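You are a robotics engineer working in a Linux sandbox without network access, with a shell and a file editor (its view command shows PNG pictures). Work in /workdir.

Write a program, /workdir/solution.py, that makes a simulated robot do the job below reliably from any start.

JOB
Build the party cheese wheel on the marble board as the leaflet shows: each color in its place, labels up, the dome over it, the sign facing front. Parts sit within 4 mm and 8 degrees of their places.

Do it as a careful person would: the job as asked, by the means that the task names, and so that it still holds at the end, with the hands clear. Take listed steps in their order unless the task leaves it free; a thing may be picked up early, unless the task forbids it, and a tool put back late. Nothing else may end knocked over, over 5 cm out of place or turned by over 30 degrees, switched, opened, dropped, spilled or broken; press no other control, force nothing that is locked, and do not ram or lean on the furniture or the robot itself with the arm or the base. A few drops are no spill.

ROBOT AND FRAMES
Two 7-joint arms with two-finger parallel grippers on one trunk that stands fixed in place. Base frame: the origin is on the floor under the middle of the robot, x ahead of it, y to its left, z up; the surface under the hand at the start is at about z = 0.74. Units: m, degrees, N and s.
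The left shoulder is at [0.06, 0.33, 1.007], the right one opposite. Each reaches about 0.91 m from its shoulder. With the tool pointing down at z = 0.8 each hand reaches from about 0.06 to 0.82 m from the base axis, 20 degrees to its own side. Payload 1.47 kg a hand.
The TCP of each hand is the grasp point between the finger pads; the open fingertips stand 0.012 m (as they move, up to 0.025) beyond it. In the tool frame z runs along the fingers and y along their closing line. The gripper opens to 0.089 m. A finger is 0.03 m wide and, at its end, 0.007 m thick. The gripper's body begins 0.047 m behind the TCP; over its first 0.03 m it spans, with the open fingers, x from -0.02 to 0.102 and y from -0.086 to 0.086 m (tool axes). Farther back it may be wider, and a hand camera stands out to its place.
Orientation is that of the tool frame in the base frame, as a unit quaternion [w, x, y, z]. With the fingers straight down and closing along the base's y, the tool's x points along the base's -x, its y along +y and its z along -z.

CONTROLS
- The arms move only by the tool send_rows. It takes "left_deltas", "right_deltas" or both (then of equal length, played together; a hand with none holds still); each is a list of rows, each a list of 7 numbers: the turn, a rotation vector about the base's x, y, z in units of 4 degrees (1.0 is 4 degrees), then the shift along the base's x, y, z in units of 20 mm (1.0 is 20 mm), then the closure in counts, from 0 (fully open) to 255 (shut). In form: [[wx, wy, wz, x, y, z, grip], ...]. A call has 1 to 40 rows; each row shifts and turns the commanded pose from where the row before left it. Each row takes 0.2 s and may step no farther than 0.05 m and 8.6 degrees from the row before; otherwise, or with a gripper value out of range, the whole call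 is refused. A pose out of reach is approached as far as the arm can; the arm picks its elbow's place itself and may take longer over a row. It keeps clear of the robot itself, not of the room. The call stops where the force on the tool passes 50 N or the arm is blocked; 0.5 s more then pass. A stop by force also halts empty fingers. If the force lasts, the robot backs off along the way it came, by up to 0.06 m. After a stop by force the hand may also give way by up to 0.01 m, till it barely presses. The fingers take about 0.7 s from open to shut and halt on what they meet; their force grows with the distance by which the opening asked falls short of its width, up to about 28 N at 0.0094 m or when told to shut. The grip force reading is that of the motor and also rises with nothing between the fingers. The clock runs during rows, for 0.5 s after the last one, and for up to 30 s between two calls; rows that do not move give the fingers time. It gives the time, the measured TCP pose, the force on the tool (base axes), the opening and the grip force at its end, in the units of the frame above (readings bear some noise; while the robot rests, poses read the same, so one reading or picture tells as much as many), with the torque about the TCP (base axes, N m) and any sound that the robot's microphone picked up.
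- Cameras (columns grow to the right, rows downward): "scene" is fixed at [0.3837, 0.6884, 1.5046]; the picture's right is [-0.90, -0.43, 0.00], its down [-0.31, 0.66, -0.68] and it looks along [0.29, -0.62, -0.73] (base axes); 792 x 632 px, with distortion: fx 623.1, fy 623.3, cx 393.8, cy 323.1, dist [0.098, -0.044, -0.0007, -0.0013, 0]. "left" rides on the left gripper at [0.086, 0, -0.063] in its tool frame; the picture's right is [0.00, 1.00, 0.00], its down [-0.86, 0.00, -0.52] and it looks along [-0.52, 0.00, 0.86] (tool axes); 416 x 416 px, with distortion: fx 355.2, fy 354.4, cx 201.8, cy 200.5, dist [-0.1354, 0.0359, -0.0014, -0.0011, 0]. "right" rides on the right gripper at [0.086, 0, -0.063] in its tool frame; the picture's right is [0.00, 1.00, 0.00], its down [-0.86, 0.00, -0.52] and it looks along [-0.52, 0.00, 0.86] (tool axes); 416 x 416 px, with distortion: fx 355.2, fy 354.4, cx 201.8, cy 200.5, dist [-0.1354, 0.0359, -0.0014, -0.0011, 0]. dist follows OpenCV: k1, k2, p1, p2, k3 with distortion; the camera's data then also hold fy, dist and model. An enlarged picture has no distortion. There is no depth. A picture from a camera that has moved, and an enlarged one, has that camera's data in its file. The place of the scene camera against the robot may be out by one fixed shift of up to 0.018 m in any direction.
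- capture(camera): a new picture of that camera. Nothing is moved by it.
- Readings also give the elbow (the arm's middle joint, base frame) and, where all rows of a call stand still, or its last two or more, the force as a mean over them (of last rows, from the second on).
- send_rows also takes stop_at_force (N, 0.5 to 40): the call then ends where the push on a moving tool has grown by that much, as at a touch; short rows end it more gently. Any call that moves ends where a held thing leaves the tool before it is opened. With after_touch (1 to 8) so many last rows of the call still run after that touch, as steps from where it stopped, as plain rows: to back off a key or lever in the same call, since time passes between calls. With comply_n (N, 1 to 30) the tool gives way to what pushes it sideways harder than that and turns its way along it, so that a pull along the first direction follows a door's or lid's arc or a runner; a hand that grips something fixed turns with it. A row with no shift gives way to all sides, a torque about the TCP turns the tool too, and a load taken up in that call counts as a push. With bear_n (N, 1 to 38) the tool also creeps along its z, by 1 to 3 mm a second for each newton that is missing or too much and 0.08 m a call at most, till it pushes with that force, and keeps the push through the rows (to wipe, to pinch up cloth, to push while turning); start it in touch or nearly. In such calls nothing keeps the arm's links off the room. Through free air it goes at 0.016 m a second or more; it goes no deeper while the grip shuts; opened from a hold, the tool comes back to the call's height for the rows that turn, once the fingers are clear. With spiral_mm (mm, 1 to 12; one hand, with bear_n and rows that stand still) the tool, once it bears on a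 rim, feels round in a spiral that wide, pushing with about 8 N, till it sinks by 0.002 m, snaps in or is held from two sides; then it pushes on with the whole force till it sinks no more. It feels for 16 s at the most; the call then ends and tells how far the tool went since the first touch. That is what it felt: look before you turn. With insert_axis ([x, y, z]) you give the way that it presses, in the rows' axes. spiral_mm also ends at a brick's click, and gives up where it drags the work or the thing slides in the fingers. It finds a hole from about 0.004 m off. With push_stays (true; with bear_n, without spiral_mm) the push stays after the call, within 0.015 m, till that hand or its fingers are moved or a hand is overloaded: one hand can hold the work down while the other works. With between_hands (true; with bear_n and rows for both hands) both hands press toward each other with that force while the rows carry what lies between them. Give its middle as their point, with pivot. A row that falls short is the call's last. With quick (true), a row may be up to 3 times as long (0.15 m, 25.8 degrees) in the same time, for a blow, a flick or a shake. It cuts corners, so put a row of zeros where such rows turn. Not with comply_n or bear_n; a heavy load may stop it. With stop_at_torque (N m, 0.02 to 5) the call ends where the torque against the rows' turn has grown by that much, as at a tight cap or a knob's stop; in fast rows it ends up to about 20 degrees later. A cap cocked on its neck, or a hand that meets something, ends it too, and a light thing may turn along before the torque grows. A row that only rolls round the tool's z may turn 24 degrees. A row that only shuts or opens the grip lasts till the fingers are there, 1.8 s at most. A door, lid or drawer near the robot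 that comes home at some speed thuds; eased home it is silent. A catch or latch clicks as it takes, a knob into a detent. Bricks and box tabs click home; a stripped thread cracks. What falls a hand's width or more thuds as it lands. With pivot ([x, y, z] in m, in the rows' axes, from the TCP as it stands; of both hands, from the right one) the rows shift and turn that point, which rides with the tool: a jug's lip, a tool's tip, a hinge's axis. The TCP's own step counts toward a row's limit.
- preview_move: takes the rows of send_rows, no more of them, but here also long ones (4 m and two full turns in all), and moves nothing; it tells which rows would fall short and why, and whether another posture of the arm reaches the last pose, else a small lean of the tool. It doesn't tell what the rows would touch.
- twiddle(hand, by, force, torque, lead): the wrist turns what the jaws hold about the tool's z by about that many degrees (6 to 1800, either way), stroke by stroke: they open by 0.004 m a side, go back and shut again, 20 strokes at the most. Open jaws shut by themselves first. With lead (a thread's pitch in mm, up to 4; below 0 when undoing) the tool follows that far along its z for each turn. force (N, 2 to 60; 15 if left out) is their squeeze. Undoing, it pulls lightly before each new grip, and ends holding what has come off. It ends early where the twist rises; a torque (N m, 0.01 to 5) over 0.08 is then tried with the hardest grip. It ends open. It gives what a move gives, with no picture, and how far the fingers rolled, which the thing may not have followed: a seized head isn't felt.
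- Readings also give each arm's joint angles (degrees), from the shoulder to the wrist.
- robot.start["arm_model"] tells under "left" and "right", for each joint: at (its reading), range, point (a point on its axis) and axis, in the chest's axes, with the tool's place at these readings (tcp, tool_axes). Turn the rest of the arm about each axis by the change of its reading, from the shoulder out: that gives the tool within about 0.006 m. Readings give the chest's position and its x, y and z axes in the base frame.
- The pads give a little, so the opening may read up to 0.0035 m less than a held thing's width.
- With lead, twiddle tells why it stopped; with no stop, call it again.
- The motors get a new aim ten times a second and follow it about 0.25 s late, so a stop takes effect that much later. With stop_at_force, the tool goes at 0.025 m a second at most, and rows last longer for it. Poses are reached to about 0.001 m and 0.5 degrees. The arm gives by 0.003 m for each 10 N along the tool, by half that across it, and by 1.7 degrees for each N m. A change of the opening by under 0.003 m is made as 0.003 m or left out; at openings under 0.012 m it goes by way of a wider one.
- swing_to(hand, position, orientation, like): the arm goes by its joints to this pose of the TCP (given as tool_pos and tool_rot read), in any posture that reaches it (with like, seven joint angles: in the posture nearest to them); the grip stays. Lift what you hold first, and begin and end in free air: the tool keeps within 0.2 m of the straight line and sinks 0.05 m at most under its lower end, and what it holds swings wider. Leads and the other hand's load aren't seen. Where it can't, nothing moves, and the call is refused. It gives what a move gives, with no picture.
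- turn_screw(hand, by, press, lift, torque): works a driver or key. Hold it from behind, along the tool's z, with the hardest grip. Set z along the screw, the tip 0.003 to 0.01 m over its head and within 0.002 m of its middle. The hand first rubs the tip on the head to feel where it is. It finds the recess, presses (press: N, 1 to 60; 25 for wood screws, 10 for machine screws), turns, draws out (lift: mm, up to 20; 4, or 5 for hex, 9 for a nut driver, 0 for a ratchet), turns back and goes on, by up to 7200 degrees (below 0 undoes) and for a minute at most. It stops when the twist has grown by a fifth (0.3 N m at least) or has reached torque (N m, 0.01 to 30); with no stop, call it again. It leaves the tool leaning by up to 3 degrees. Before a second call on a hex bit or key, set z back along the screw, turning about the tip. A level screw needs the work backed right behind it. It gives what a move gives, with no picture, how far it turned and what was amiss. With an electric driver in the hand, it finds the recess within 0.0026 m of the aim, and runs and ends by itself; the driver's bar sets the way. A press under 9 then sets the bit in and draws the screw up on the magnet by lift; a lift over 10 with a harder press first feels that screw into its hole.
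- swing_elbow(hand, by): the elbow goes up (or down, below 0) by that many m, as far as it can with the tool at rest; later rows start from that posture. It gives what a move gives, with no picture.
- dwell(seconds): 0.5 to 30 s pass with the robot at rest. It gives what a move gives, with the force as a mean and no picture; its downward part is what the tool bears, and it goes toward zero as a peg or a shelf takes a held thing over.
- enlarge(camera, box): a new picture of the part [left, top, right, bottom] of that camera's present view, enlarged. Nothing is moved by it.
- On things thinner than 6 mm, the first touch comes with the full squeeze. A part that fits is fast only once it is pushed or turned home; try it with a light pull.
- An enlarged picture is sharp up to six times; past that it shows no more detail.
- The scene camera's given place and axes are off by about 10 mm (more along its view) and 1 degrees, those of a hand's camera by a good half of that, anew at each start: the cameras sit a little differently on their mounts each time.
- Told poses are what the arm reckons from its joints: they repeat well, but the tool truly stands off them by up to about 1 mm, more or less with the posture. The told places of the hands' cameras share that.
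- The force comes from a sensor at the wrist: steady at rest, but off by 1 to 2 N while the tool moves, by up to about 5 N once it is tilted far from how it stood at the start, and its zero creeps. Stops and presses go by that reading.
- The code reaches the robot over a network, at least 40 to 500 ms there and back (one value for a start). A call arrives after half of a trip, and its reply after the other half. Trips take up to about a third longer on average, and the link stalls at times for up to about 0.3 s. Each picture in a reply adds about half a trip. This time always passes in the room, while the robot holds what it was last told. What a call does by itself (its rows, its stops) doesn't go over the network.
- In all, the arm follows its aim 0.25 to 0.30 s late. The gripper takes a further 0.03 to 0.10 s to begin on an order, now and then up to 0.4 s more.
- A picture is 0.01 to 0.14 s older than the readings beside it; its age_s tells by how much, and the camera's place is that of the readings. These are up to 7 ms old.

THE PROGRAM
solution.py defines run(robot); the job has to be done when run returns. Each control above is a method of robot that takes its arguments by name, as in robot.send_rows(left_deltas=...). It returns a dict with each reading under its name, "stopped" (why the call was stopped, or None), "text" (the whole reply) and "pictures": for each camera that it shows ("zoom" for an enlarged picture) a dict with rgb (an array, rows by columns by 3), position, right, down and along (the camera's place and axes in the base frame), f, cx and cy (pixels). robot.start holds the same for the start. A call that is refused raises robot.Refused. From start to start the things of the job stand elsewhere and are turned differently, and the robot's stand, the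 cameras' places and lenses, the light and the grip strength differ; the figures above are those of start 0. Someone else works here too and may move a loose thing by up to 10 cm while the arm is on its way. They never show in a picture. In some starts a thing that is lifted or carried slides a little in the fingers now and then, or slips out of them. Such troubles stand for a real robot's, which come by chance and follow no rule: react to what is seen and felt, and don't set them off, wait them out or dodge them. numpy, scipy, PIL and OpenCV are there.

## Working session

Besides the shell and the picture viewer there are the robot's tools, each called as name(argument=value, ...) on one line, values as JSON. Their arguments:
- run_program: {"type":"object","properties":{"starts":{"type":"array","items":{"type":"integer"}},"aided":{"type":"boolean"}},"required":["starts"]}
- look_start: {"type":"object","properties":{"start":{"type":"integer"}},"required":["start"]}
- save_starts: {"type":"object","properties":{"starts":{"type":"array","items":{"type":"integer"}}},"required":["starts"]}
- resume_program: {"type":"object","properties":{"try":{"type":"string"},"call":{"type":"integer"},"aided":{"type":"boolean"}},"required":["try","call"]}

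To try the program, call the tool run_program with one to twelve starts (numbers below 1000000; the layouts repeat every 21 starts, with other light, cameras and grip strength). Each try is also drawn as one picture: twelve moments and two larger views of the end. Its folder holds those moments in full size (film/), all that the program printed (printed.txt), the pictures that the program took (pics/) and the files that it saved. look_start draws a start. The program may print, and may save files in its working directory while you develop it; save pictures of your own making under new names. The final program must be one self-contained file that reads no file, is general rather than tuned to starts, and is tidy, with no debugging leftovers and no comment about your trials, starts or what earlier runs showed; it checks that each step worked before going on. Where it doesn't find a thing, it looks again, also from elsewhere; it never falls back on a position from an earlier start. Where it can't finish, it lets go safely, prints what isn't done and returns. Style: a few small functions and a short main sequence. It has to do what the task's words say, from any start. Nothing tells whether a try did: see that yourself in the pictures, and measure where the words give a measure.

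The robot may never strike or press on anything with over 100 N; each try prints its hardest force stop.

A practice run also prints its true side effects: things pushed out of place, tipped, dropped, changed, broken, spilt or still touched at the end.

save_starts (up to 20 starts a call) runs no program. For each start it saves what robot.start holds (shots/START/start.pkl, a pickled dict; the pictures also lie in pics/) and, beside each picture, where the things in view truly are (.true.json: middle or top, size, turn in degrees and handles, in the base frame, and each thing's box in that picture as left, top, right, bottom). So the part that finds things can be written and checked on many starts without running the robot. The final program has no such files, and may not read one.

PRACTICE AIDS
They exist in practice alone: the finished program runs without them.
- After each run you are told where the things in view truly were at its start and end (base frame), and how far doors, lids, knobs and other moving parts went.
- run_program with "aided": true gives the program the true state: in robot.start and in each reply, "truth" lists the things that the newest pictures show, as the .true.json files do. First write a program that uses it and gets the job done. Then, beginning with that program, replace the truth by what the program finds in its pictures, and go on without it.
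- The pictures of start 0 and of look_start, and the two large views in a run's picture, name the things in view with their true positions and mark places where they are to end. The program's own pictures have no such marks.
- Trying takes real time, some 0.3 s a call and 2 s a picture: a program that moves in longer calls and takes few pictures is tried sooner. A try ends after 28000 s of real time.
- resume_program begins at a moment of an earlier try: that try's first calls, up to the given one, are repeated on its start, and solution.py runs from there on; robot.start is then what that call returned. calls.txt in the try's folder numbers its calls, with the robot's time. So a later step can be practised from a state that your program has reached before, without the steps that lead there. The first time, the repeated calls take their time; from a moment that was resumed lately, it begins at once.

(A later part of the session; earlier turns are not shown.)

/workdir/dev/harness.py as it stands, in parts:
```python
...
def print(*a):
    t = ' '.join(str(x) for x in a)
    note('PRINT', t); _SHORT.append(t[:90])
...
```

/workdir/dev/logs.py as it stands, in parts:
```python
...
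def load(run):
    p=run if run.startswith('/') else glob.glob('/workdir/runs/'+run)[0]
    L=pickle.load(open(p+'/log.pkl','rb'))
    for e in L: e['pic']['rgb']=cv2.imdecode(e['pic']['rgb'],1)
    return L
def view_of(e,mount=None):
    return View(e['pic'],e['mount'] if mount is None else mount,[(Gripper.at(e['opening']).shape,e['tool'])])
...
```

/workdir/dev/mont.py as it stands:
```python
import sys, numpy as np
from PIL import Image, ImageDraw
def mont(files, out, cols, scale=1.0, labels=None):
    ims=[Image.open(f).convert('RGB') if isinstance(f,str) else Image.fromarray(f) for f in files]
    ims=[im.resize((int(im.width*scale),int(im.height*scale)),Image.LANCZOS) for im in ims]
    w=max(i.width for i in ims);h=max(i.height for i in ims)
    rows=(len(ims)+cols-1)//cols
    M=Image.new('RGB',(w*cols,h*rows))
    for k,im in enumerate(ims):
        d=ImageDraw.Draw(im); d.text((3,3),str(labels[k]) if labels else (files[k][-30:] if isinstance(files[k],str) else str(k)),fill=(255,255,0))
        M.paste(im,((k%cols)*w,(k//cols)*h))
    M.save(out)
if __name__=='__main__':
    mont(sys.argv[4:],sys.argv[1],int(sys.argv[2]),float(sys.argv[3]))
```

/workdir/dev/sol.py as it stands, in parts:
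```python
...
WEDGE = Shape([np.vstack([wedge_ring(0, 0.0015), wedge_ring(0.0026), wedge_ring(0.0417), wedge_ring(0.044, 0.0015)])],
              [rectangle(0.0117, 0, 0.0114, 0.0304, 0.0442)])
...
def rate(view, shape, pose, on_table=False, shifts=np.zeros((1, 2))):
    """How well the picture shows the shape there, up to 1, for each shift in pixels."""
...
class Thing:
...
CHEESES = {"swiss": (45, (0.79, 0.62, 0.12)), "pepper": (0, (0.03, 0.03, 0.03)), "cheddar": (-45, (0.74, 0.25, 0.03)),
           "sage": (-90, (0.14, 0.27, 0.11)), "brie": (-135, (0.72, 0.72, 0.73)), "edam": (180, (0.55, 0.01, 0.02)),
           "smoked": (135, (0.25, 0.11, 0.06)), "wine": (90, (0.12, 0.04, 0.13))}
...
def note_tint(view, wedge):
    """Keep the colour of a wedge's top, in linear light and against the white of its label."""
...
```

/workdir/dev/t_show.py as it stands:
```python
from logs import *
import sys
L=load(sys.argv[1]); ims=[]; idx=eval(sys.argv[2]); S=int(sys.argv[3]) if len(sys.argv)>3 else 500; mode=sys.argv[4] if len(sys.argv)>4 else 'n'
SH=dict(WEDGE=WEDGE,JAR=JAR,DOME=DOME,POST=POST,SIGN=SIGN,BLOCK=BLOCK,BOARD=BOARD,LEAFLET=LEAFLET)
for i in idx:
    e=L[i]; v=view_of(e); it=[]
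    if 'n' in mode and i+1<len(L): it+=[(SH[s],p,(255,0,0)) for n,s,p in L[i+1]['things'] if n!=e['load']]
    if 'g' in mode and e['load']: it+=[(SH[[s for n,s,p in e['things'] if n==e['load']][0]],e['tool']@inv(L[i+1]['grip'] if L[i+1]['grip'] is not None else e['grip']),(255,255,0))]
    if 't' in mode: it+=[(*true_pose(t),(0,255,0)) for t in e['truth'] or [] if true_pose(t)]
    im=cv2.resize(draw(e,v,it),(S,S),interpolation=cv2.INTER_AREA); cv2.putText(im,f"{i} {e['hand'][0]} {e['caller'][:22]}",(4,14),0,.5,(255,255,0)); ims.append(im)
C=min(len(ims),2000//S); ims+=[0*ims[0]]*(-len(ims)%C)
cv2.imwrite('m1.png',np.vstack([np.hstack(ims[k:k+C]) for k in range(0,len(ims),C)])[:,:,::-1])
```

View /workdir/dev/m1.png

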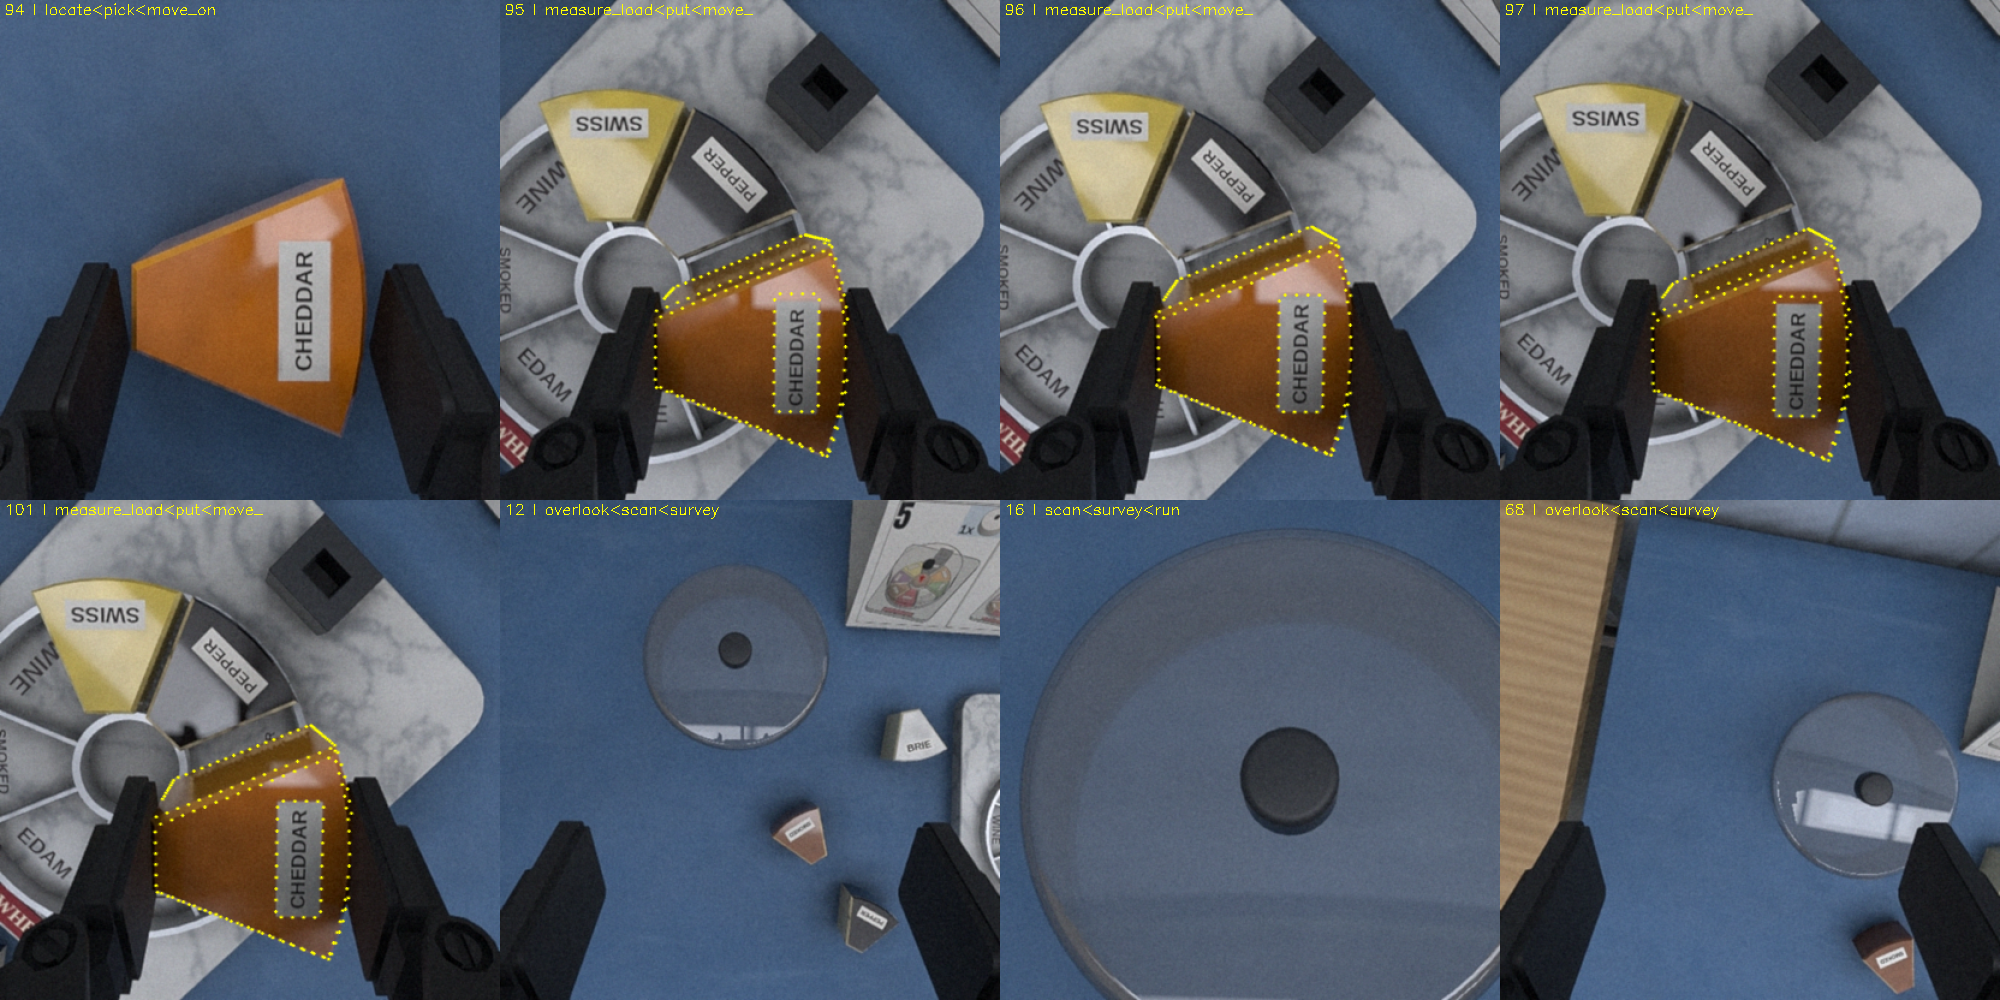

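```bash
cd /workdir && cut -c1-170 runs/015_start4/notes.txt | grep -v jarband | sed -n '13,200p' | grep -v "identified.* 0\.[1-5][0-9]* [A-Z]" | tail -62; echo; cut -c1-170 runs/015_start2/notes.txt | grep -E "cheddar|sign|post" | tail -50; grep -E "jar" runs/015_start5/notes.txt | cut -c1-420
```

```text
[c106 p46] identified [0.9414, -0.2331, 0.77] 0.03889 0 WEDGE <948.7 -211.4 740.0 yaw -84.6 tilt 0.0>
[c107 p47] identified [0.9594, -0.2344, 0.77] 0.03276 0 WEDGE <937.1 -219.2 740.0 yaw 162.2 tilt 0.0>
[c124 p54] identified [0.7285, 0.3941, 0.77] 0.05827 0.6326 DOME <729.0 383.8 740.1 yaw 12.9 tilt 0.1>
[c124 p54] plan swiss right 1 5.466 14 0.053 <642.9 -243.6 785.9 yaw 141.1 lean 30/0> <687.0 43.6 760.0 yaw 45.0 tilt 0.0>
[c132 p55] locate swiss 0.9279 <637.6 -249.6 740.1 yaw -16.3 tilt 0.1>
[c135 p56] locate swiss 0.9437 <637.8 -249.6 739.8 yaw -16.5 tilt 0.0>
[c139 p56] gripped swiss 0.0528 0.053
[c146 p57] in hand swiss 0.8218 [2.3852, 1.4289, 0.5213] [-1.4258, 4.179, -0.9854]
[c146 p57] base board 0.9354 <649.0 4.4 740.0 yaw -0.1 tilt 0.0>
[c152 p57] lowered swiss 8.191 0 [0.0, -0.3, 0.0]
[c156 p58] in hand swiss 0.7015 [0.6547, -0.8733, 0.669] [0.5963, 0.8164, 0.8441]
[c156 p58] base board 0.9441 <649.1 4.6 740.0 yaw -0.1 tilt 0.0>
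[c160 p58] lowered swiss 9.182 0 [0.7, 1.0, -0.8]
[c164 p59] in hand swiss 0.6655 [3.4041, 0.1983, 1.22] [0.3228, 4.2053, -1.0191]
[c164 p59] base board 0.9593 <648.9 4.5 740.0 yaw -0.1 tilt 0.0>
[c170 p59] lowered swiss 9.423 0 [-0.1, -0.1, 0.2]
[c174 p60] in hand swiss 0.6175 [-4.0729, -0.6634, -2.6121] [0.4486, -6.2939, 1.42]
[c174 p60] base board 0.9562 <649.0 4.3 740.0 yaw -0.1 tilt 0.0>
[c182 p60] lowered swiss 11.32 0 [-0.2, 0.2, 0.5]
[c186 p61] in hand swiss 0.6851 [2.0208, 0.1371, 2.0583] [0.3515, 3.6558, -0.7629]
[c186 p61] base board 0.9345 <649.0 4.4 739.8 yaw -0.1 tilt 0.0>
[c192 p61] lowered swiss 9.046 0 [0.5, 0.3, 0.2]
[c196 p62] in hand swiss 0.6174 [3.4822, -0.0724, 1.0768] [0.45, 4.0777, -0.7801]
[c196 p62] base board 0.9269 <649.0 4.3 740.0 yaw -0.1 tilt 0.0>
[c204 p62] lowered swiss 9.636 0 [-0.1, 0.2, 0.4]
[c208 p63] in hand swiss 0.6075 [4.2964, -0.6685, 1.2222] [0.8179, 4.4308, -0.9104]
[c208 p63] base board 0.9049 <649.1 4.5 740.0 yaw -0.1 tilt 0.0>
[c212 p63] lowered swiss 10.13 0 [-0.2, 0.3, 0.7]
[c216 p64] in hand swiss 0.8402 [-14.8482, 0.3747, -5.0182] [-1.1011, -17.248, 2.5629]
[c216 p64] base board 0.9588 <648.8 4.2 740.0 yaw -0.1 tilt 0.0>
[c220 p64] lowered swiss -0.8774 0 [-1.7, 0.3, 3.6]
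[c223 p65] locate swiss 0.8224 <687.5 43.4 760.4 yaw 44.9 tilt 2.3>
[c223 p65] plan pepper right 1 6.72 140 0.052 <536.4 190.6 781.4 yaw 145.6 lean 30/0> <702.8 4.1 760.0 yaw -0.1 tilt 0.0>
[c229 p66] locate pepper 0.9551 <550.8 181.0 739.9 yaw -124.1 tilt 0.0>
[c232 p67] locate pepper 0.9423 <550.5 181.2 739.8 yaw -124.1 tilt 0.1>
[c234 p67] gripped pepper 0.0515 0.052
[c241 p68] in hand pepper 0.8555 [-1.0836, 0.4676, 0.3824] [-0.3586, -0.3703, -0.4708]
[c241 p68] base board 0.9609 <649.5 4.4 740.0 yaw -0.1 tilt 0.0>
[c249 p68] lowered pepper -0.7259 0 [-0.2, -0.2, 0.0]
[c252 p69] locate pepper 0.872 <702.4 4.7 758.8 yaw -0.8 tilt 1.9>
[c252 p69] plan cheddar left 1 6.523 70 0.052 <437.5 59.1 783.7 yaw 65.8 lean 30/0> <687.6 -33.9 760.0 yaw -45.1 tilt 0.0>
[c262 p70] locate cheddar 0.9377 <433.0 48.0 740.0 yaw 156.0 tilt 0.0>
[c265 p71] locate cheddar 0.9501 <433.2 48.4 739.9 yaw 155.9 tilt 0.0>
[c267 p71] gripped cheddar 0.0515 0.052
[c274 p72] in hand cheddar 0.8824 [-1.1565, -0.0518, -0.8424] [-0.2792, 0.002, -0.1032]
[c274 p72] base board 0.9453 <649.0 5.1 740.3 yaw -0.0 tilt 0.0>
[c282 p72] lowered cheddar 0.1042 0 [0.2, -0.4, 0.2]
[c285 p73] locate cheddar 0.8651 <688.0 -32.6 759.9 yaw -44.6 tilt 0.6>
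[c285 p73] plan sage right 1 5.806 104 0.052 <609.4 -411.9 781.8 yaw -175.0 lean -0/0> <649.0 -48.9 760.0 yaw -90.0 tilt 0.0>
[c294 p74] locate sage 0.8993 <600.5 -412.9 739.9 yaw 94.9 tilt 0.1>
[c297 p75] locate sage 0.916 <600.4 -412.7 739.9 yaw 95.0 tilt 0.1>
[c299 p75] gripped sage 0.0515 0.052
[c306 p76] in hand sage 0.7752 [0.8178, -0.2124, 0.0022] [-0.0898, 0.1608, 0.3174]
[c306 p76] base board 0.8832 <650.2 4.8 740.1 yaw -0.1 tilt 0.0>
[c312 p76] lowered sage 0.1243 0 [-0.3, -0.3, 0.7]
[c315 p77] locate sage 0.8463 <648.4 -49.5 761.3 yaw -90.9 tilt 2.0>
[c315 p77] plan brie left 1 4.473 52 0.052 <536.5 298.5 785.3 yaw -64.3 lean 15/-0> <612.0 -33.3 760.0 yaw -135.1 tilt 0.0>
[c324 p78] locate brie 0.8867 <532.4 310.1 740.2 yaw 25.7 tilt 0.0>
[c324 p78] PRINT brie: it looks different from near by
[c386 p92] PRINT Stopped: the brie was not found.
[c388 p92] PRINT Not in place: brie, edam, smoked, wine, jar, dome, post, sign
[c388 p92] calls 388 pictures 93 cpu 56

[c168 p42] locate cheddar 0.8929 <637.7 -86.2 760.1 yaw -45.6 tilt 0.5>
[c372 p77] locate cheddar 0.8569 <638.5 -84.5 760.0 yaw -45.4 tilt 0.4>
[c408 p87] plan post right 1 4.572 2 0.032 <584.2 -368.2 860.3 yaw -164.4 lean 30/-0> <721.5 -48.5 764.0 yaw -0.3 tilt 0.0>
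[c416 p88] locate post 0.8588 <593.7 -365.3 740.0 yaw 15.7 tilt 0.1>
[c419 p89] locate post 0.8789 <593.9 -365.2 740.1 yaw 15.5 tilt 0.1>
[c423 p89] gripped post 0.0318 0.032
[c429 p90] in hand post 0.8727 [0.5029, 0.5333, 0.1229] [-0.0564, -0.2522, 0.1781]
[c435 p90] lowered post -0.03387 0 [0.7, 0.1, 0.8]
[c438 p91] locate post 0.7457 <722.0 -46.4 764.0 yaw -0.1 tilt 0.0>
[c438 p91] plan sign right 1 4.353 2 0.07 <687.6 -432.3 801.5 yaw -166.6 lean 30/-0> <722.1 -46.4 868.0 yaw -0.1 tilt 0.0>
[c443 p92] locate sign 0.8729 <693.7 -430.7 749.6 yaw 13.3 tilt 0.4>
[c446 p93] locate sign 0.8736 <693.9 -430.7 749.4 yaw 13.4 tilt 0.4>
[c448 p93] gripped sign 0.0699 0.07
[c455 p94] in hand sign 0.8833 [-0.2139, 0.6042, -2.0591] [0.0027, -1.8982, -0.1179]
[c455 p94] base post 0.5845 <721.0 -46.1 764.0 yaw -0.0 tilt 0.5>
[c462 p94] lowered sign 1.046 0 [0.4, -0.4, 0.7]
[c465 p95] locate sign 0.3656 <714.7 -50.7 868.0 yaw 0.0 tilt 0.5>
[c465 p95] PRINT sign: it is no longer where it was
[c475 p99] sign in block 0.6138
[c476 p100] plan sign right 1 4.389 2 0.07 <678.8 -423.8 801.1 yaw -166.7 lean 30/0> <721.8 -46.3 868.0 yaw -0.0 tilt 0.5>
[c481 p101] locate sign 0.3505 <674.5 -419.0 749.3 yaw 13.5 tilt 0.1>
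[c481 p101] PRINT sign: it is no longer where it was
[c485 p103] sign in block 0.7076
[c485 p103] plan sign right 1 4.379 2 0.07 <685.5 -429.4 801.9 yaw -166.5 lean 30/-0> <721.8 -46.3 868.0 yaw -0.0 tilt 0.5>
[c489 p104] locate sign 0.4698 <700.2 -420.9 750.1 yaw 13.4 tilt 0.4>
[c492 p105] locate sign 0.2915 <711.0 -426.6 750.1 yaw 13.3 tilt 0.4>
[c494 p105] PRINT sign: it is no longer where it was
[c498 p107] sign in block 0.6952
[c498 p107] plan sign right 1 4.316 2 0.07 <688.1 -434.5 801.9 yaw -166.5 lean 29/0> <721.8 -46.3 868.0 yaw -0.0 tilt 0.5>
[c502 p108] locate sign 0.4407 <699.9 -421.9 750.0 yaw 13.4 tilt 0.8>
[c502 p108] PRINT sign: it is no longer where it was
[c506 p110] sign in block 0.8714
[c507 p111] plan sign right 1 4.358 2 0.07 <686.5 -430.7 802.1 yaw -166.6 lean 30/0> <721.8 -46.3 868.0 yaw -0.0 tilt 0.5>
[c511 p112] locate sign 0.2828 <703.5 -429.6 750.2 yaw 17.2 tilt 0.0>
[c511 p112] PRINT sign: it is no longer where it was
[c515 p114] sign in block 0.8796
[c515 p114] plan sign right 1 4.359 2 0.07 <686.3 -430.5 802.0 yaw -166.6 lean 30/0> <721.8 -46.3 868.0 yaw -0.0 tilt 0.5>
[c519 p115] locate sign 0.436 <698.9 -418.2 750.1 yaw 13.3 tilt 0.0>
[c519 p115] PRINT sign: it is no longer where it was
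[c523 p117] sign in block 0.88
[c523 p117] plan sign right 1 4.352 2 0.07 <687.5 -435.0 802.0 yaw -166.6 lean 30/-0> <721.8 -46.3 868.0 yaw -0.0 tilt 0.5>
[c527 p118] locate sign 0.3351 <702.9 -430.4 750.2 yaw 11.4 tilt 0.0>
[c527 p118] PRINT sign: it is no longer where it was
[c531 p120] sign in block 0.8748
[c531 p120] plan sign right 1 4.358 2 0.07 <686.6 -430.9 802.0 yaw -166.6 lean 30/-0> <721.8 -46.3 868.0 yaw -0.0 tilt 0.5>
[c535 p121] locate sign 0.4546 <700.0 -420.5 750.2 yaw 13.4 tilt 0.0>
[c538 p122] locate sign 0.431 <707.6 -422.9 750.2 yaw 12.8 tilt 0.0>
[c540 p122] PRINT sign: it is no longer where it was
[c540 p122] PRINT Stopped: the sign could not be placed.
[c542 p122] PRINT Not in place: cheddar, sign
[c379 p79] locate jar 0.8871 <335.7 -206.2 740.2 yaw 9.3 tilt 0.1>
[c379 p79] jarband -60 [0, 0, 0, 0, 0, 0, 0, 0, 0, 0, 0, 0, 0, 0, 100, 51, 42, 37, 34, 33, 31, 30, 31, 31, 31, 31, 32, 33, 34, 36, 38, 41, 45, 51, 55, 0, 0, 0, 0, 0, 0, 0, 0, 0, 0, 0, 0, 0, 0, 0, 0, 0, 0, 0, 0, 0, 0, 0, 0, 0] [114.4011001586914, 79.86100006103516, 64.54049682617188]
[c383 p80] locate jar 0.8926 <334.9 -205.8 740.2 yaw 5.8 tilt 0.1>
[c383 p80] jarband 0 [0, 0, 0, 0, 0, 0, 0, 0, 0, 0, 0, 0, 0, 0, 0, 0, 0, 0, 0, 0, 0, 0, 0, 0, 60, 57, 55, 54, 50, 47, 44, 43, 42, 42, 43, 43, 43, 44, 47, 46, 49, 53, 56, 61, 64, 0, 0, 0, 0, 0, 0, 0, 0, 0, 0, 0, 0, 0, 0, 0] [107.90370178222656, 72.57659912109375, 53.76240158081055]
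[c386 p81] locate jar 0.8897 <334.8 -205.5 740.3 yaw -1.9 tilt 0.1>
[c386 p81] jarband 60 [0, 0, 0, 0, 0, 0, 0, 0, 0, 0, 0, 0, 0, 0, 0, 0, 0, 0, 0, 0, 0, 0, 0, 0, 0, 0, 0, 0, 0, 0, 0, 0, 0, 0, 62, 55, 50, 45, 42, 38, 37, 35, 34, 35, 34, 35, 35, 35, 35, 37, 39, 41, 48, 145, 151, 0, 0, 0, 0, 0] [107.03040313720703, 72.17569732666016, 53.68830108642578]
[c386 p81] jar label <334.8 -205.5 740.3 yaw -96.0 tilt 0.0>
[c386 p81] plan jar right 1 4.87 454 0.044 <337.7 -209.0 815.7 yaw -51.0 lean 15/0> <600.4 -145.2 760.0 yaw 179.9 tilt 0.0>
[c391 p82] locate jar 0.8727 <335.4 -206.1 740.5 yaw -96.6 tilt 0.1>
[c394 p83] locate jar 0.8831 <335.2 -205.7 740.4 yaw -93.4 tilt 0.1>
[c398 p83] gripped jar 0.0437 0.044
[c405 p84] in hand jar 0.7642 [1.1275, 0.5374, -0.7834] [0.5521, 0.0763, -0.6656]
[c411 p84] lowered jar 1.241 0 [0.5, 0.1, 0.0]
[c414 p85] locate jar 0.7982 <601.1 -146.2 760.0 yaw -155.5 tilt 0.1>
[c427 p95] locate jar 0.9294 <600.0 -146.0 760.2 yaw -179.8 tilt 0.1>
```

```bash
cd /workdir/dev && python3 t_show.py 015_start4 "[56,57,58,59,63,64,78,12]" 500 g; cp m1.png m2.png; python3 t_show.py 015_start2 "[42,77,94,95,99,110,101,104]" 500 ng; grep -E "c(13[0-9]|1[4-7][0-9]|36[0-9]|37[0-9]) " ../runs/015_start2/notes.txt | cut -c1-150; grep -E "base board" ../runs/015_start2/notes.txt | cut -c1-150
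```

```text
[c132 p37] in hand pepper 0.873 [-0.4468, -0.4342, -0.1856] [0.2427, 0.0649, -0.3016]
[c132 p37] base board 0.9481 <599.7 -46.3 740.4 yaw 0.0 tilt 0.0>
[c138 p37] lowered pepper 0.3194 0 [0.8, 0.3, 0.1]
[c141 p38] locate pepper 0.9347 <654.4 -45.8 760.0 yaw 0.3 tilt 1.1>
[c141 p38] plan cheddar left 1 6.018 172 0.052 <413.1 -116.2 785.3 yaw 17.1 lean 15/-0> <637.9 -84.5 760.0 yaw -45.0 tilt 0.0>
[c150 p39] locate cheddar 0.966 <400.1 -120.7 739.8 yaw 106.9 tilt 0.0>
[c153 p40] locate cheddar 0.9825 <400.3 -120.4 739.7 yaw 106.9 tilt 0.1>
[c155 p40] gripped cheddar 0.0514 0.052
[c161 p41] in hand cheddar 0.9205 [-1.5993, -0.1547, -0.3036] [0.3339, -0.3482, 0.1126]
[c161 p41] base board 0.964 <599.4 -47.4 740.2 yaw -0.4 tilt 0.0>
[c165 p41] lowered cheddar 0.09019 0 [0.3, -0.3, -0.3]
[c168 p42] locate cheddar 0.8929 <637.7 -86.2 760.1 yaw -45.6 tilt 0.5>
[c168 p42] plan sage right 1 4.392 58 0.052 <668.6 -233.6 785.3 yaw -116.7 lean 15/-0> <599.1 -101.4 760.0 yaw -90.4 tilt 0.0>
[c177 p43] locate sage 0.932 <675.1 -221.6 740.0 yaw -26.8 tilt 0.0>
[c362 p72] lowered jar 1.165 0 [0.8, 0.1, 0.5]
[c365 p73] locate jar 0.8117 <600.6 -46.8 760.4 yaw -175.1 tilt 0.1>
[c369 p74] base board 0.9143 <599.4 -46.0 740.0 yaw 0.0 tilt 0.0>
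[c370 p75] locate swiss 0.8555 <638.9 -7.9 759.6 yaw 44.6 tilt 1.2>
[c371 p76] locate pepper 0.8422 <653.9 -45.5 760.0 yaw 0.2 tilt 1.0>
[c372 p77] locate cheddar 0.8569 <638.5 -84.5 760.0 yaw -45.4 tilt 0.4>
[c373 p78] locate sage 0.8022 <600.2 -100.5 759.7 yaw -90.7 tilt 0.1>
[c374 p79] locate brie 0.822 <562.0 -84.9 760.1 yaw -135.2 tilt 0.9>
[c375 p80] locate edam 0.7512 <546.1 -46.6 760.0 yaw -179.9 tilt 1.1>
[c376 p81] locate smoked 0.8177 <562.1 -9.3 759.8 yaw 135.0 tilt 1.1>
[c377 p82] locate wine 0.8674 <599.5 7.6 759.9 yaw 89.2 tilt 0.1>
[c378 p83] locate jar 0.9271 <598.9 -47.3 760.5 yaw -171.5 tilt 0.2>
[c378 p83] plan dome left 1 4.2 2 0.03 <741.6 367.2 854.7 yaw 151.2 lean 15/-0> <599.4 -46.0 760.0 yaw 0.0 tilt 0.0>
[c104 p33] base board 0.914 <600.3 -46.2 740.5 yaw 0.0 tilt 0.0>
[c132 p37] base board 0.9481 <599.7 -46.3 740.4 yaw 0.0 tilt 0.0>
[c161 p41] base board 0.964 <599.4 -47.4 740.2 yaw -0.4 tilt 0.0>
[c190 p45] base board 0.9703 <599.9 -46.1 740.3 yaw -0.2 tilt 0.0>
[c217 p49] base board 0.9613 <600.0 -46.1 740.5 yaw -0.0 tilt 0.0>
[c245 p53] base board 0.9527 <599.8 -46.2 740.2 yaw -0.0 tilt 0.0>
[c288 p61] base board 0.9573 <598.6 -47.8 740.1 yaw -0.4 tilt 0.0>
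[c322 p65] base board 0.9325 <600.1 -46.2 740.2 yaw -0.0 tilt 0.0>
[c356 p72] base board 0.9629 <600.0 -46.6 740.2 yaw 0.0 tilt 0.0>
[c369 p74] base board 0.9143 <599.4 -46.0 740.0 yaw 0.0 tilt 0.0>
[c401 p86] base board 0.7158 <599.5 -47.8 739.9 yaw -0.3 tilt 0.0>
[c429 p90] base board 0.8926 <600.3 -46.4 740.0 yaw 0.0 tilt 0.0>
```

View /workdir/dev/m2.png

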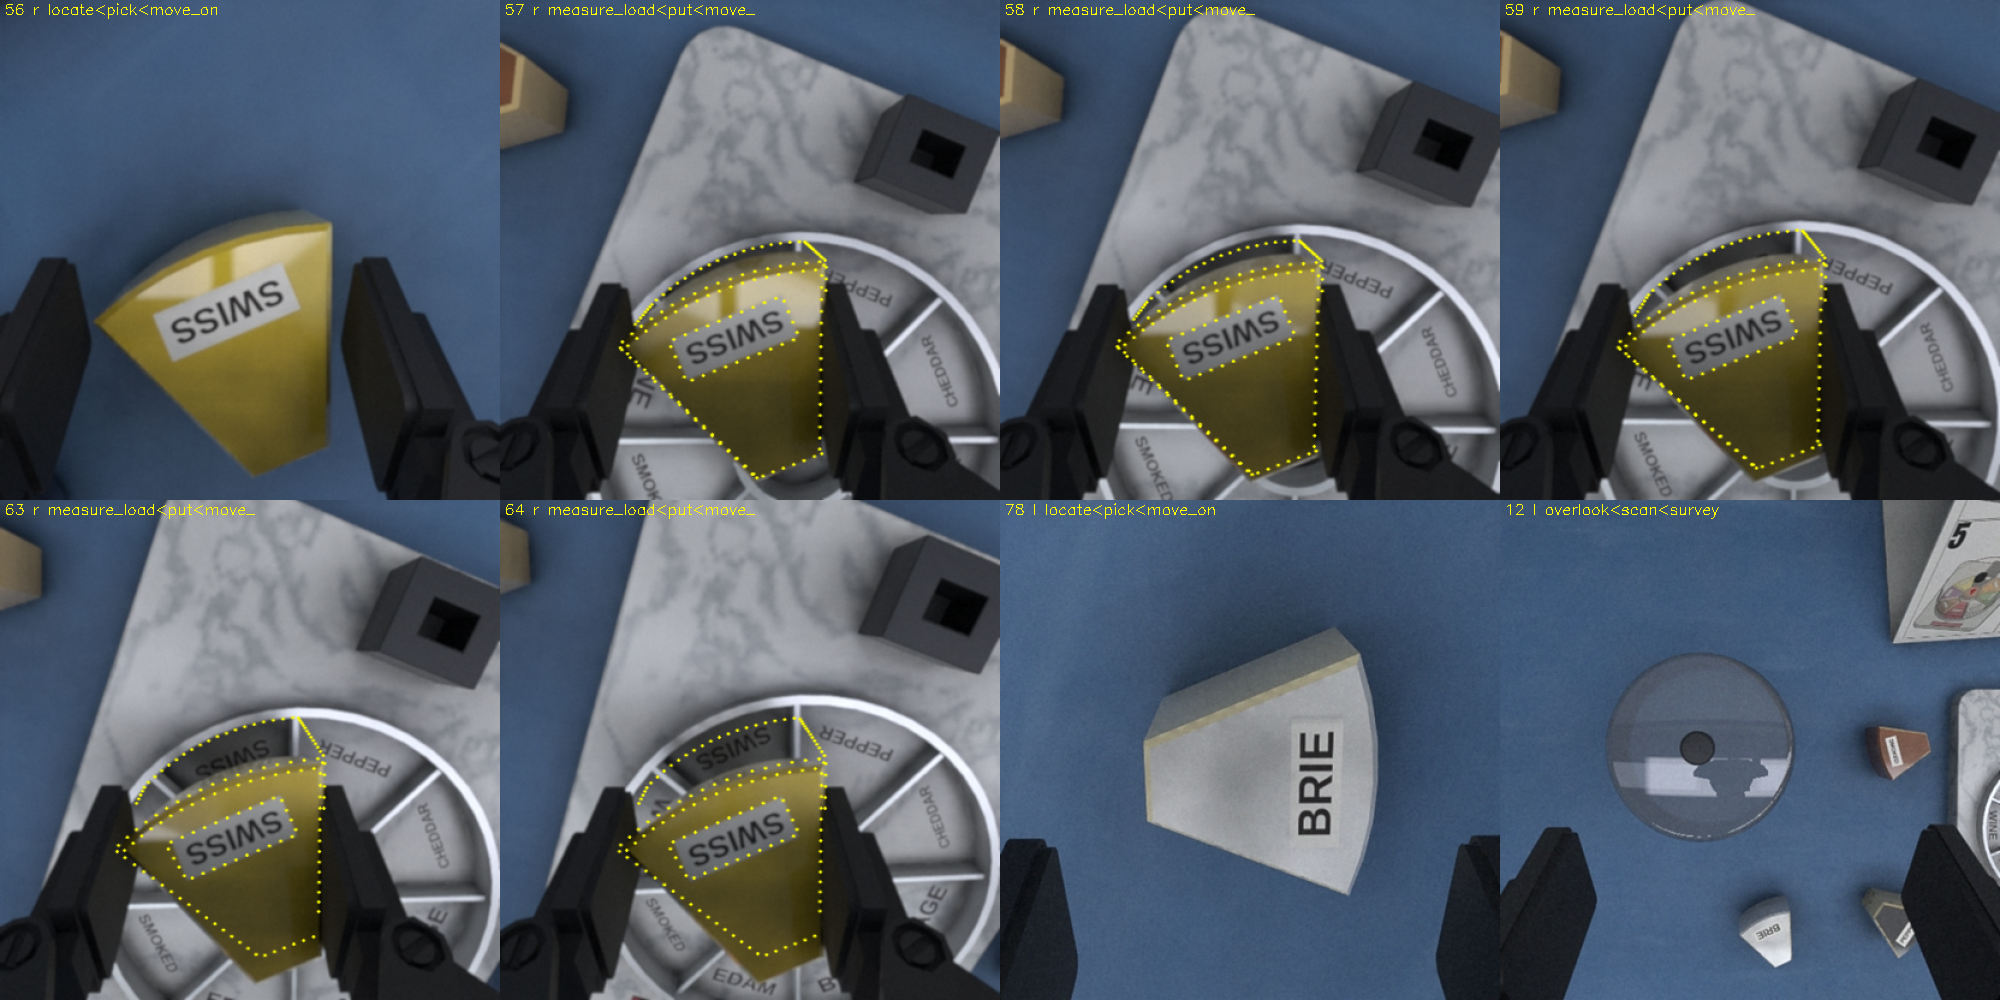

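View /workdir/dev/m1.png

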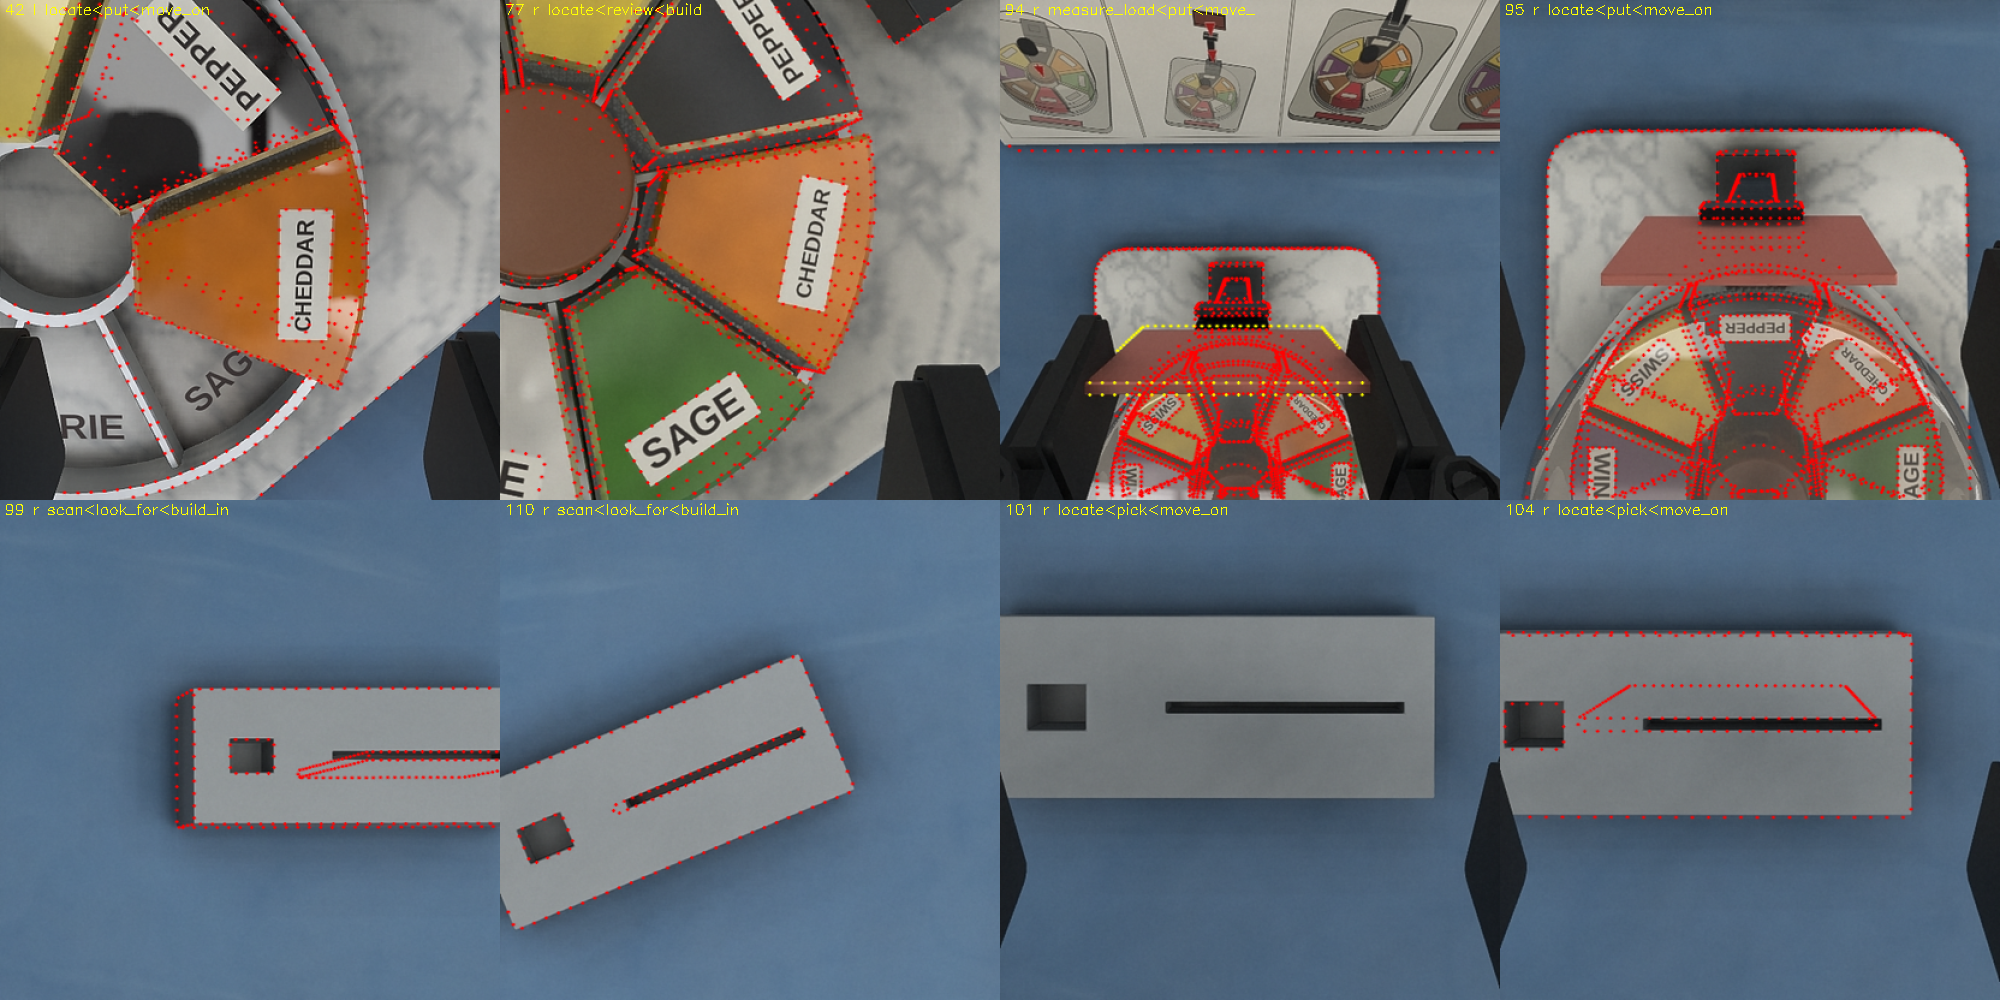

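```bash
cd /workdir/dev && cat > t_tint.py <<'E'
from logs import *
import sol,sys,pickle
sol.QUIET=True
out={}
for run in sys.argv[1].split():
    L=load(run)
    for i,e in enumerate(L[:-1]):
        if e['caller'].startswith(('overlook','scan','locate<pick')) and e['truth']:
            v=None
            for n,s,p in L[i+1]['things']:
                if s=='WEDGE' and p[2,3]<.745:
                    t=[t for t in e['truth'] if 'piece' in t['name'] and norm(np.array(t['centre'][:2])-p[:2,3])<.01]
                    if not t: continue
                    v=v or view_of(e); w=Thing(n,WEDGE,p)
                    if rate(v,WEDGE,p)[0]<.5: continue
                    note_tint(v,w)
                    if w.tints: out.setdefault(t[0]['name'].split()[0],{}).setdefault(run,[]).append(w.tints[0])
pickle.dump(out,open('tints.pkl','wb'))
np.set_printoptions(precision=2,suppress=True,linewidth=200)
for n,d in out.items():
    print(n,CHEESES[n][1])
    for r,T in d.items(): T=np.array(T); o=np.argsort(T.sum(1)); print('   ',r,len(T),T[o[0]],T[o[len(o)//2]],T[o[-1]])
E
python3 t_tint.py "014_start0 015_start1 015_start2 015_start3 015_start4 015_start5 015_start6"; grep -h jarband ../runs/01[45]*/notes.txt | python3 -c "
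import sys,re,numpy as np
for l in sys.stdin:
    a,b=re.findall(r'\[([-\d., ]+)\]',l)[-2:]; a=np.array(eval(a)); b=eval(b); a=np.sort(a[a>0]/b[1]); print(np.round(b),np.round(a[np.linspace(0,len(a)-1,11).astype(int)],2))"
```

```text
smoked (0.25, 0.11, 0.06)
    014_start0 4 [0.15 0.04 0.01] [0.37 0.21 0.16] [0.38 0.23 0.18]
    015_start1 8 [0.15 0.05 0.02] [0.3  0.16 0.11] [0.34 0.19 0.15]
    015_start2 6 [0.21 0.07 0.02] [0.23 0.09 0.04] [0.3  0.15 0.1 ]
    015_start3 6 [0.2  0.08 0.03] [0.32 0.17 0.13] [0.49 0.34 0.31]
    015_start4 6 [0.25 0.11 0.07] [0.27 0.14 0.09] [0.31 0.17 0.12]
    015_start5 6 [0.22 0.07 0.02] [0.27 0.12 0.07] [0.29 0.14 0.09]
    015_start6 6 [0.07 0.02 0.01] [0.24 0.08 0.03] [0.3  0.14 0.08]
cheddar (0.74, 0.25, 0.03)
    014_start0 4 [0.45 0.12 0.01] [0.76 0.27 0.08] [0.75 0.3  0.09]
    015_start1 8 [0.54 0.15 0.01] [0.76 0.27 0.07] [1.08 0.7  0.54]
    015_start2 4 [0.35 0.1  0.01] [0.86 0.4  0.17] [1.07 0.69 0.51]
    015_start3 6 [0.39 0.11 0.01] [0.76 0.24 0.03] [0.81 0.31 0.11]
    015_start4 4 [0.6  0.17 0.02] [0.72 0.21 0.01] [0.8  0.34 0.14]
    015_start5 3 [0.36 0.16 0.09] [0.71 0.22 0.03] [0.87 0.36 0.14]
    015_start6 6 [0.27 0.07 0.  ] [0.72 0.2  0.02] [0.79 0.3  0.08]
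pepper (0.03, 0.03, 0.03)
    014_start0 4 [0.01 0.01 0.01] [0.09 0.09 0.09] [0.22 0.22 0.26]
    015_start1 6 [0.01 0.01 0.01] [0.05 0.04 0.05] [0.11 0.11 0.12]
    015_start2 4 [0.01 0.01 0.01] [0.1 0.1 0.1] [0.12 0.12 0.13]
    015_start3 4 [0.01 0.01 0.01] [0.43 0.44 0.49] [0.47 0.44 0.46]
    015_start4 6 [0.01 0.01 0.01] [0.06 0.07 0.08] [0.08 0.09 0.09]
    015_start5 6 [0.01 0.01 0.01] [0.05 0.04 0.05] [0.07 0.07 0.07]
    015_start6 4 [0.01 0.01 0.01] [0.34 0.33 0.37] [0.4  0.39 0.43]
brie (0.72, 0.72, 0.73)
    014_start0 4 [0.74 0.75 0.77] [0.83 0.83 0.85] [0.84 0.84 0.88]
    015_start1 5 [0.45 0.46 0.48] [0.77 0.79 0.82] [0.88 0.89 0.92]
    015_start2 4 [0.42 0.43 0.44] [0.8  0.8  0.81] [0.87 0.87 0.87]
    015_start3 4 [0.68 0.69 0.72] [0.95 0.96 1.  ] [1.13 1.15 1.22]
    015_start4 6 [0.58 0.59 0.61] [0.87 0.89 0.93] [1.1  1.11 1.14]
    015_start5 5 [0.53 0.54 0.56] [0.85 0.84 0.84] [1.02 1.03 1.09]
    015_start6 4 [0.38 0.39 0.41] [0.79 0.79 0.8 ] [0.85 0.85 0.86]
swiss (0.79, 0.62, 0.12)
    014_start0 7 [0.36 0.27 0.03] [0.76 0.58 0.08] [0.97 0.85 0.45]
    015_start1 6 [0.36 0.26 0.03] [0.82 0.67 0.18] [1.07 0.96 0.59]
    015_start2 3 [0.5  0.38 0.09] [0.63 0.49 0.07] [0.75 0.56 0.05]
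    015_start3 5 [0.33 0.25 0.03] [0.89 0.68 0.11] [0.95 0.7  0.16]
    015_start4 7 [0.19 0.15 0.02] [0.84 0.69 0.13] [0.89 0.74 0.21]
    015_start5 6 [0.62 0.47 0.06] [0.87 0.69 0.17] [1.01 0.89 0.49]
    015_start6 4 [0.64 0.48 0.05] [0.91 0.74 0.18] [1.05 1.01 0.66]
sage (0.14, 0.27, 0.11)
    014_start0 5 [0.05 0.12 0.03] [0.18 0.32 0.14] [0.2  0.36 0.16]
    015_start1 5 [0.03 0.08 0.02] [0.17 0.3  0.14] [0.21 0.35 0.18]
    015_start2 4 [0.07 0.18 0.05] [0.15 0.32 0.11] [0.66 0.78 0.64]
    015_start3 7 [0.05 0.13 0.03] [0.13 0.26 0.1 ] [0.18 0.32 0.13]
    015_start4 7 [0.08 0.19 0.06] [0.18 0.32 0.16] [0.26 0.42 0.24]
    015_start5 10 [0.05 0.12 0.03] [0.11 0.25 0.08] [0.22 0.38 0.17]
    015_start6 6 [0.06 0.17 0.04] [0.23 0.38 0.18] [0.26 0.41 0.21]
edam (0.55, 0.01, 0.02)
    014_start0 6 [0.51 0.08 0.09] [0.6  0.09 0.11] [0.62 0.1  0.12]
    015_start1 6 [0.36 0.01 0.02] [0.58 0.1  0.12] [0.64 0.14 0.15]
    015_start2 6 [0.39 0.   0.01] [0.62 0.08 0.09] [0.66 0.14 0.13]
    015_start3 5 [0.45 0.15 0.17] [0.81 0.13 0.14] [0.73 0.21 0.25]
    015_start4 6 [0.67 0.11 0.13] [0.68 0.13 0.15] [0.66 0.15 0.18]
    015_start5 5 [0.24 0.01 0.01] [0.55 0.03 0.04] [0.66 0.11 0.11]
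    015_start6 5 [0.5  0.02 0.03] [0.64 0.09 0.11] [0.92 0.47 0.51]
wine (0.12, 0.04, 0.13)
    014_start0 8 [0.08 0.02 0.09] [0.15 0.06 0.16] [0.43 0.36 0.48]
    015_start1 7 [0.08 0.02 0.09] [0.17 0.09 0.19] [0.21 0.13 0.25]
    015_start2 5 [0.05 0.01 0.06] [0.22 0.13 0.23] [0.25 0.15 0.24]
    015_start3 5 [0.06 0.01 0.06] [0.11 0.03 0.11] [0.52 0.38 0.49]
    015_start4 7 [0.18 0.1  0.21] [0.22 0.13 0.25] [0.23 0.14 0.26]
    015_start5 5 [0.05 0.01 0.05] [0.16 0.07 0.18] [0.21 0.11 0.21]
    015_start6 4 [0.04 0.01 0.05] [0.2  0.11 0.2 ] [0.26 0.16 0.25]
[113.  75.  58.] [0.33 0.33 0.35 0.35 0.41 0.48 0.61 1.33 1.34 1.38 1.48]
[128.  79.  57.] [0.7  1.37 1.48 1.48 1.56 1.65 1.75 1.79 1.9  1.98 2.08]
[114.  70.  49.] [0.53 0.62 0.81 1.8  1.9  1.95 2.02 2.05 2.12 2.16 2.22]
[117.  85.  72.] [0.32 0.32 0.33 0.34 0.35 0.38 0.43 0.5  0.54 0.62 0.71]
[120.  76.  55.] [0.46 0.47 0.47 0.5  0.58 0.71 1.75 1.79 1.84 1.9  1.98]
[110.  71.  50.] [0.89 1.87 1.91 1.99 2.13 2.18 2.21 2.26 2.27 2.3  2.35]
[112.  76.  58.] [0.42 0.43 0.43 0.47 0.5  0.53 0.57 0.62 0.76 1.48 1.57]
[130.  84.  57.] [0.5  0.5  0.51 0.51 0.54 0.56 0.61 0.67 0.72 0.79 0.9 ]
[101.  65.  46.] [0.47 0.49 0.5  0.52 0.52 0.53 0.57 0.61 0.76 0.84 1.12]
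[148. 102.  81.] [1.05 1.09 1.15 1.16 1.18 1.22 1.27 1.29 1.34 1.38 1.45]
[129.  77.  52.] [0.56 0.63 0.77 0.93 1.46 1.51 1.56 1.59 1.64 1.73 1.92]
[126.  75.  49.] [0.53 0.54 0.54 0.56 0.58 0.61 0.64 0.72 0.8  1.82 2.01]
[114.  80.  65.] [0.38 0.39 0.39 0.4  0.41 0.43 0.46 0.51 0.56 0.64 1.25]
[108.  73.  54.] [0.58 0.59 0.59 0.61 0.63 0.65 0.69 0.74 0.77 0.83 0.88]
[107.  72.  54.] [0.47 0.48 0.48 0.48 0.51 0.53 0.57 0.62 0.69 0.86 2.09]
[131.  95.  77.] [0.35 0.36 0.36 0.37 0.39 0.41 0.46 0.49 0.55 0.61 0.73]
[118.  77.  54.] [0.44 0.46 0.47 0.48 0.51 0.55 0.59 0.64 0.69 0.76 0.87]
[105.  68.  46.] [0.46 0.49 0.52 0.53 0.55 0.68 0.86 2.16 2.2  2.22 2.28]
```

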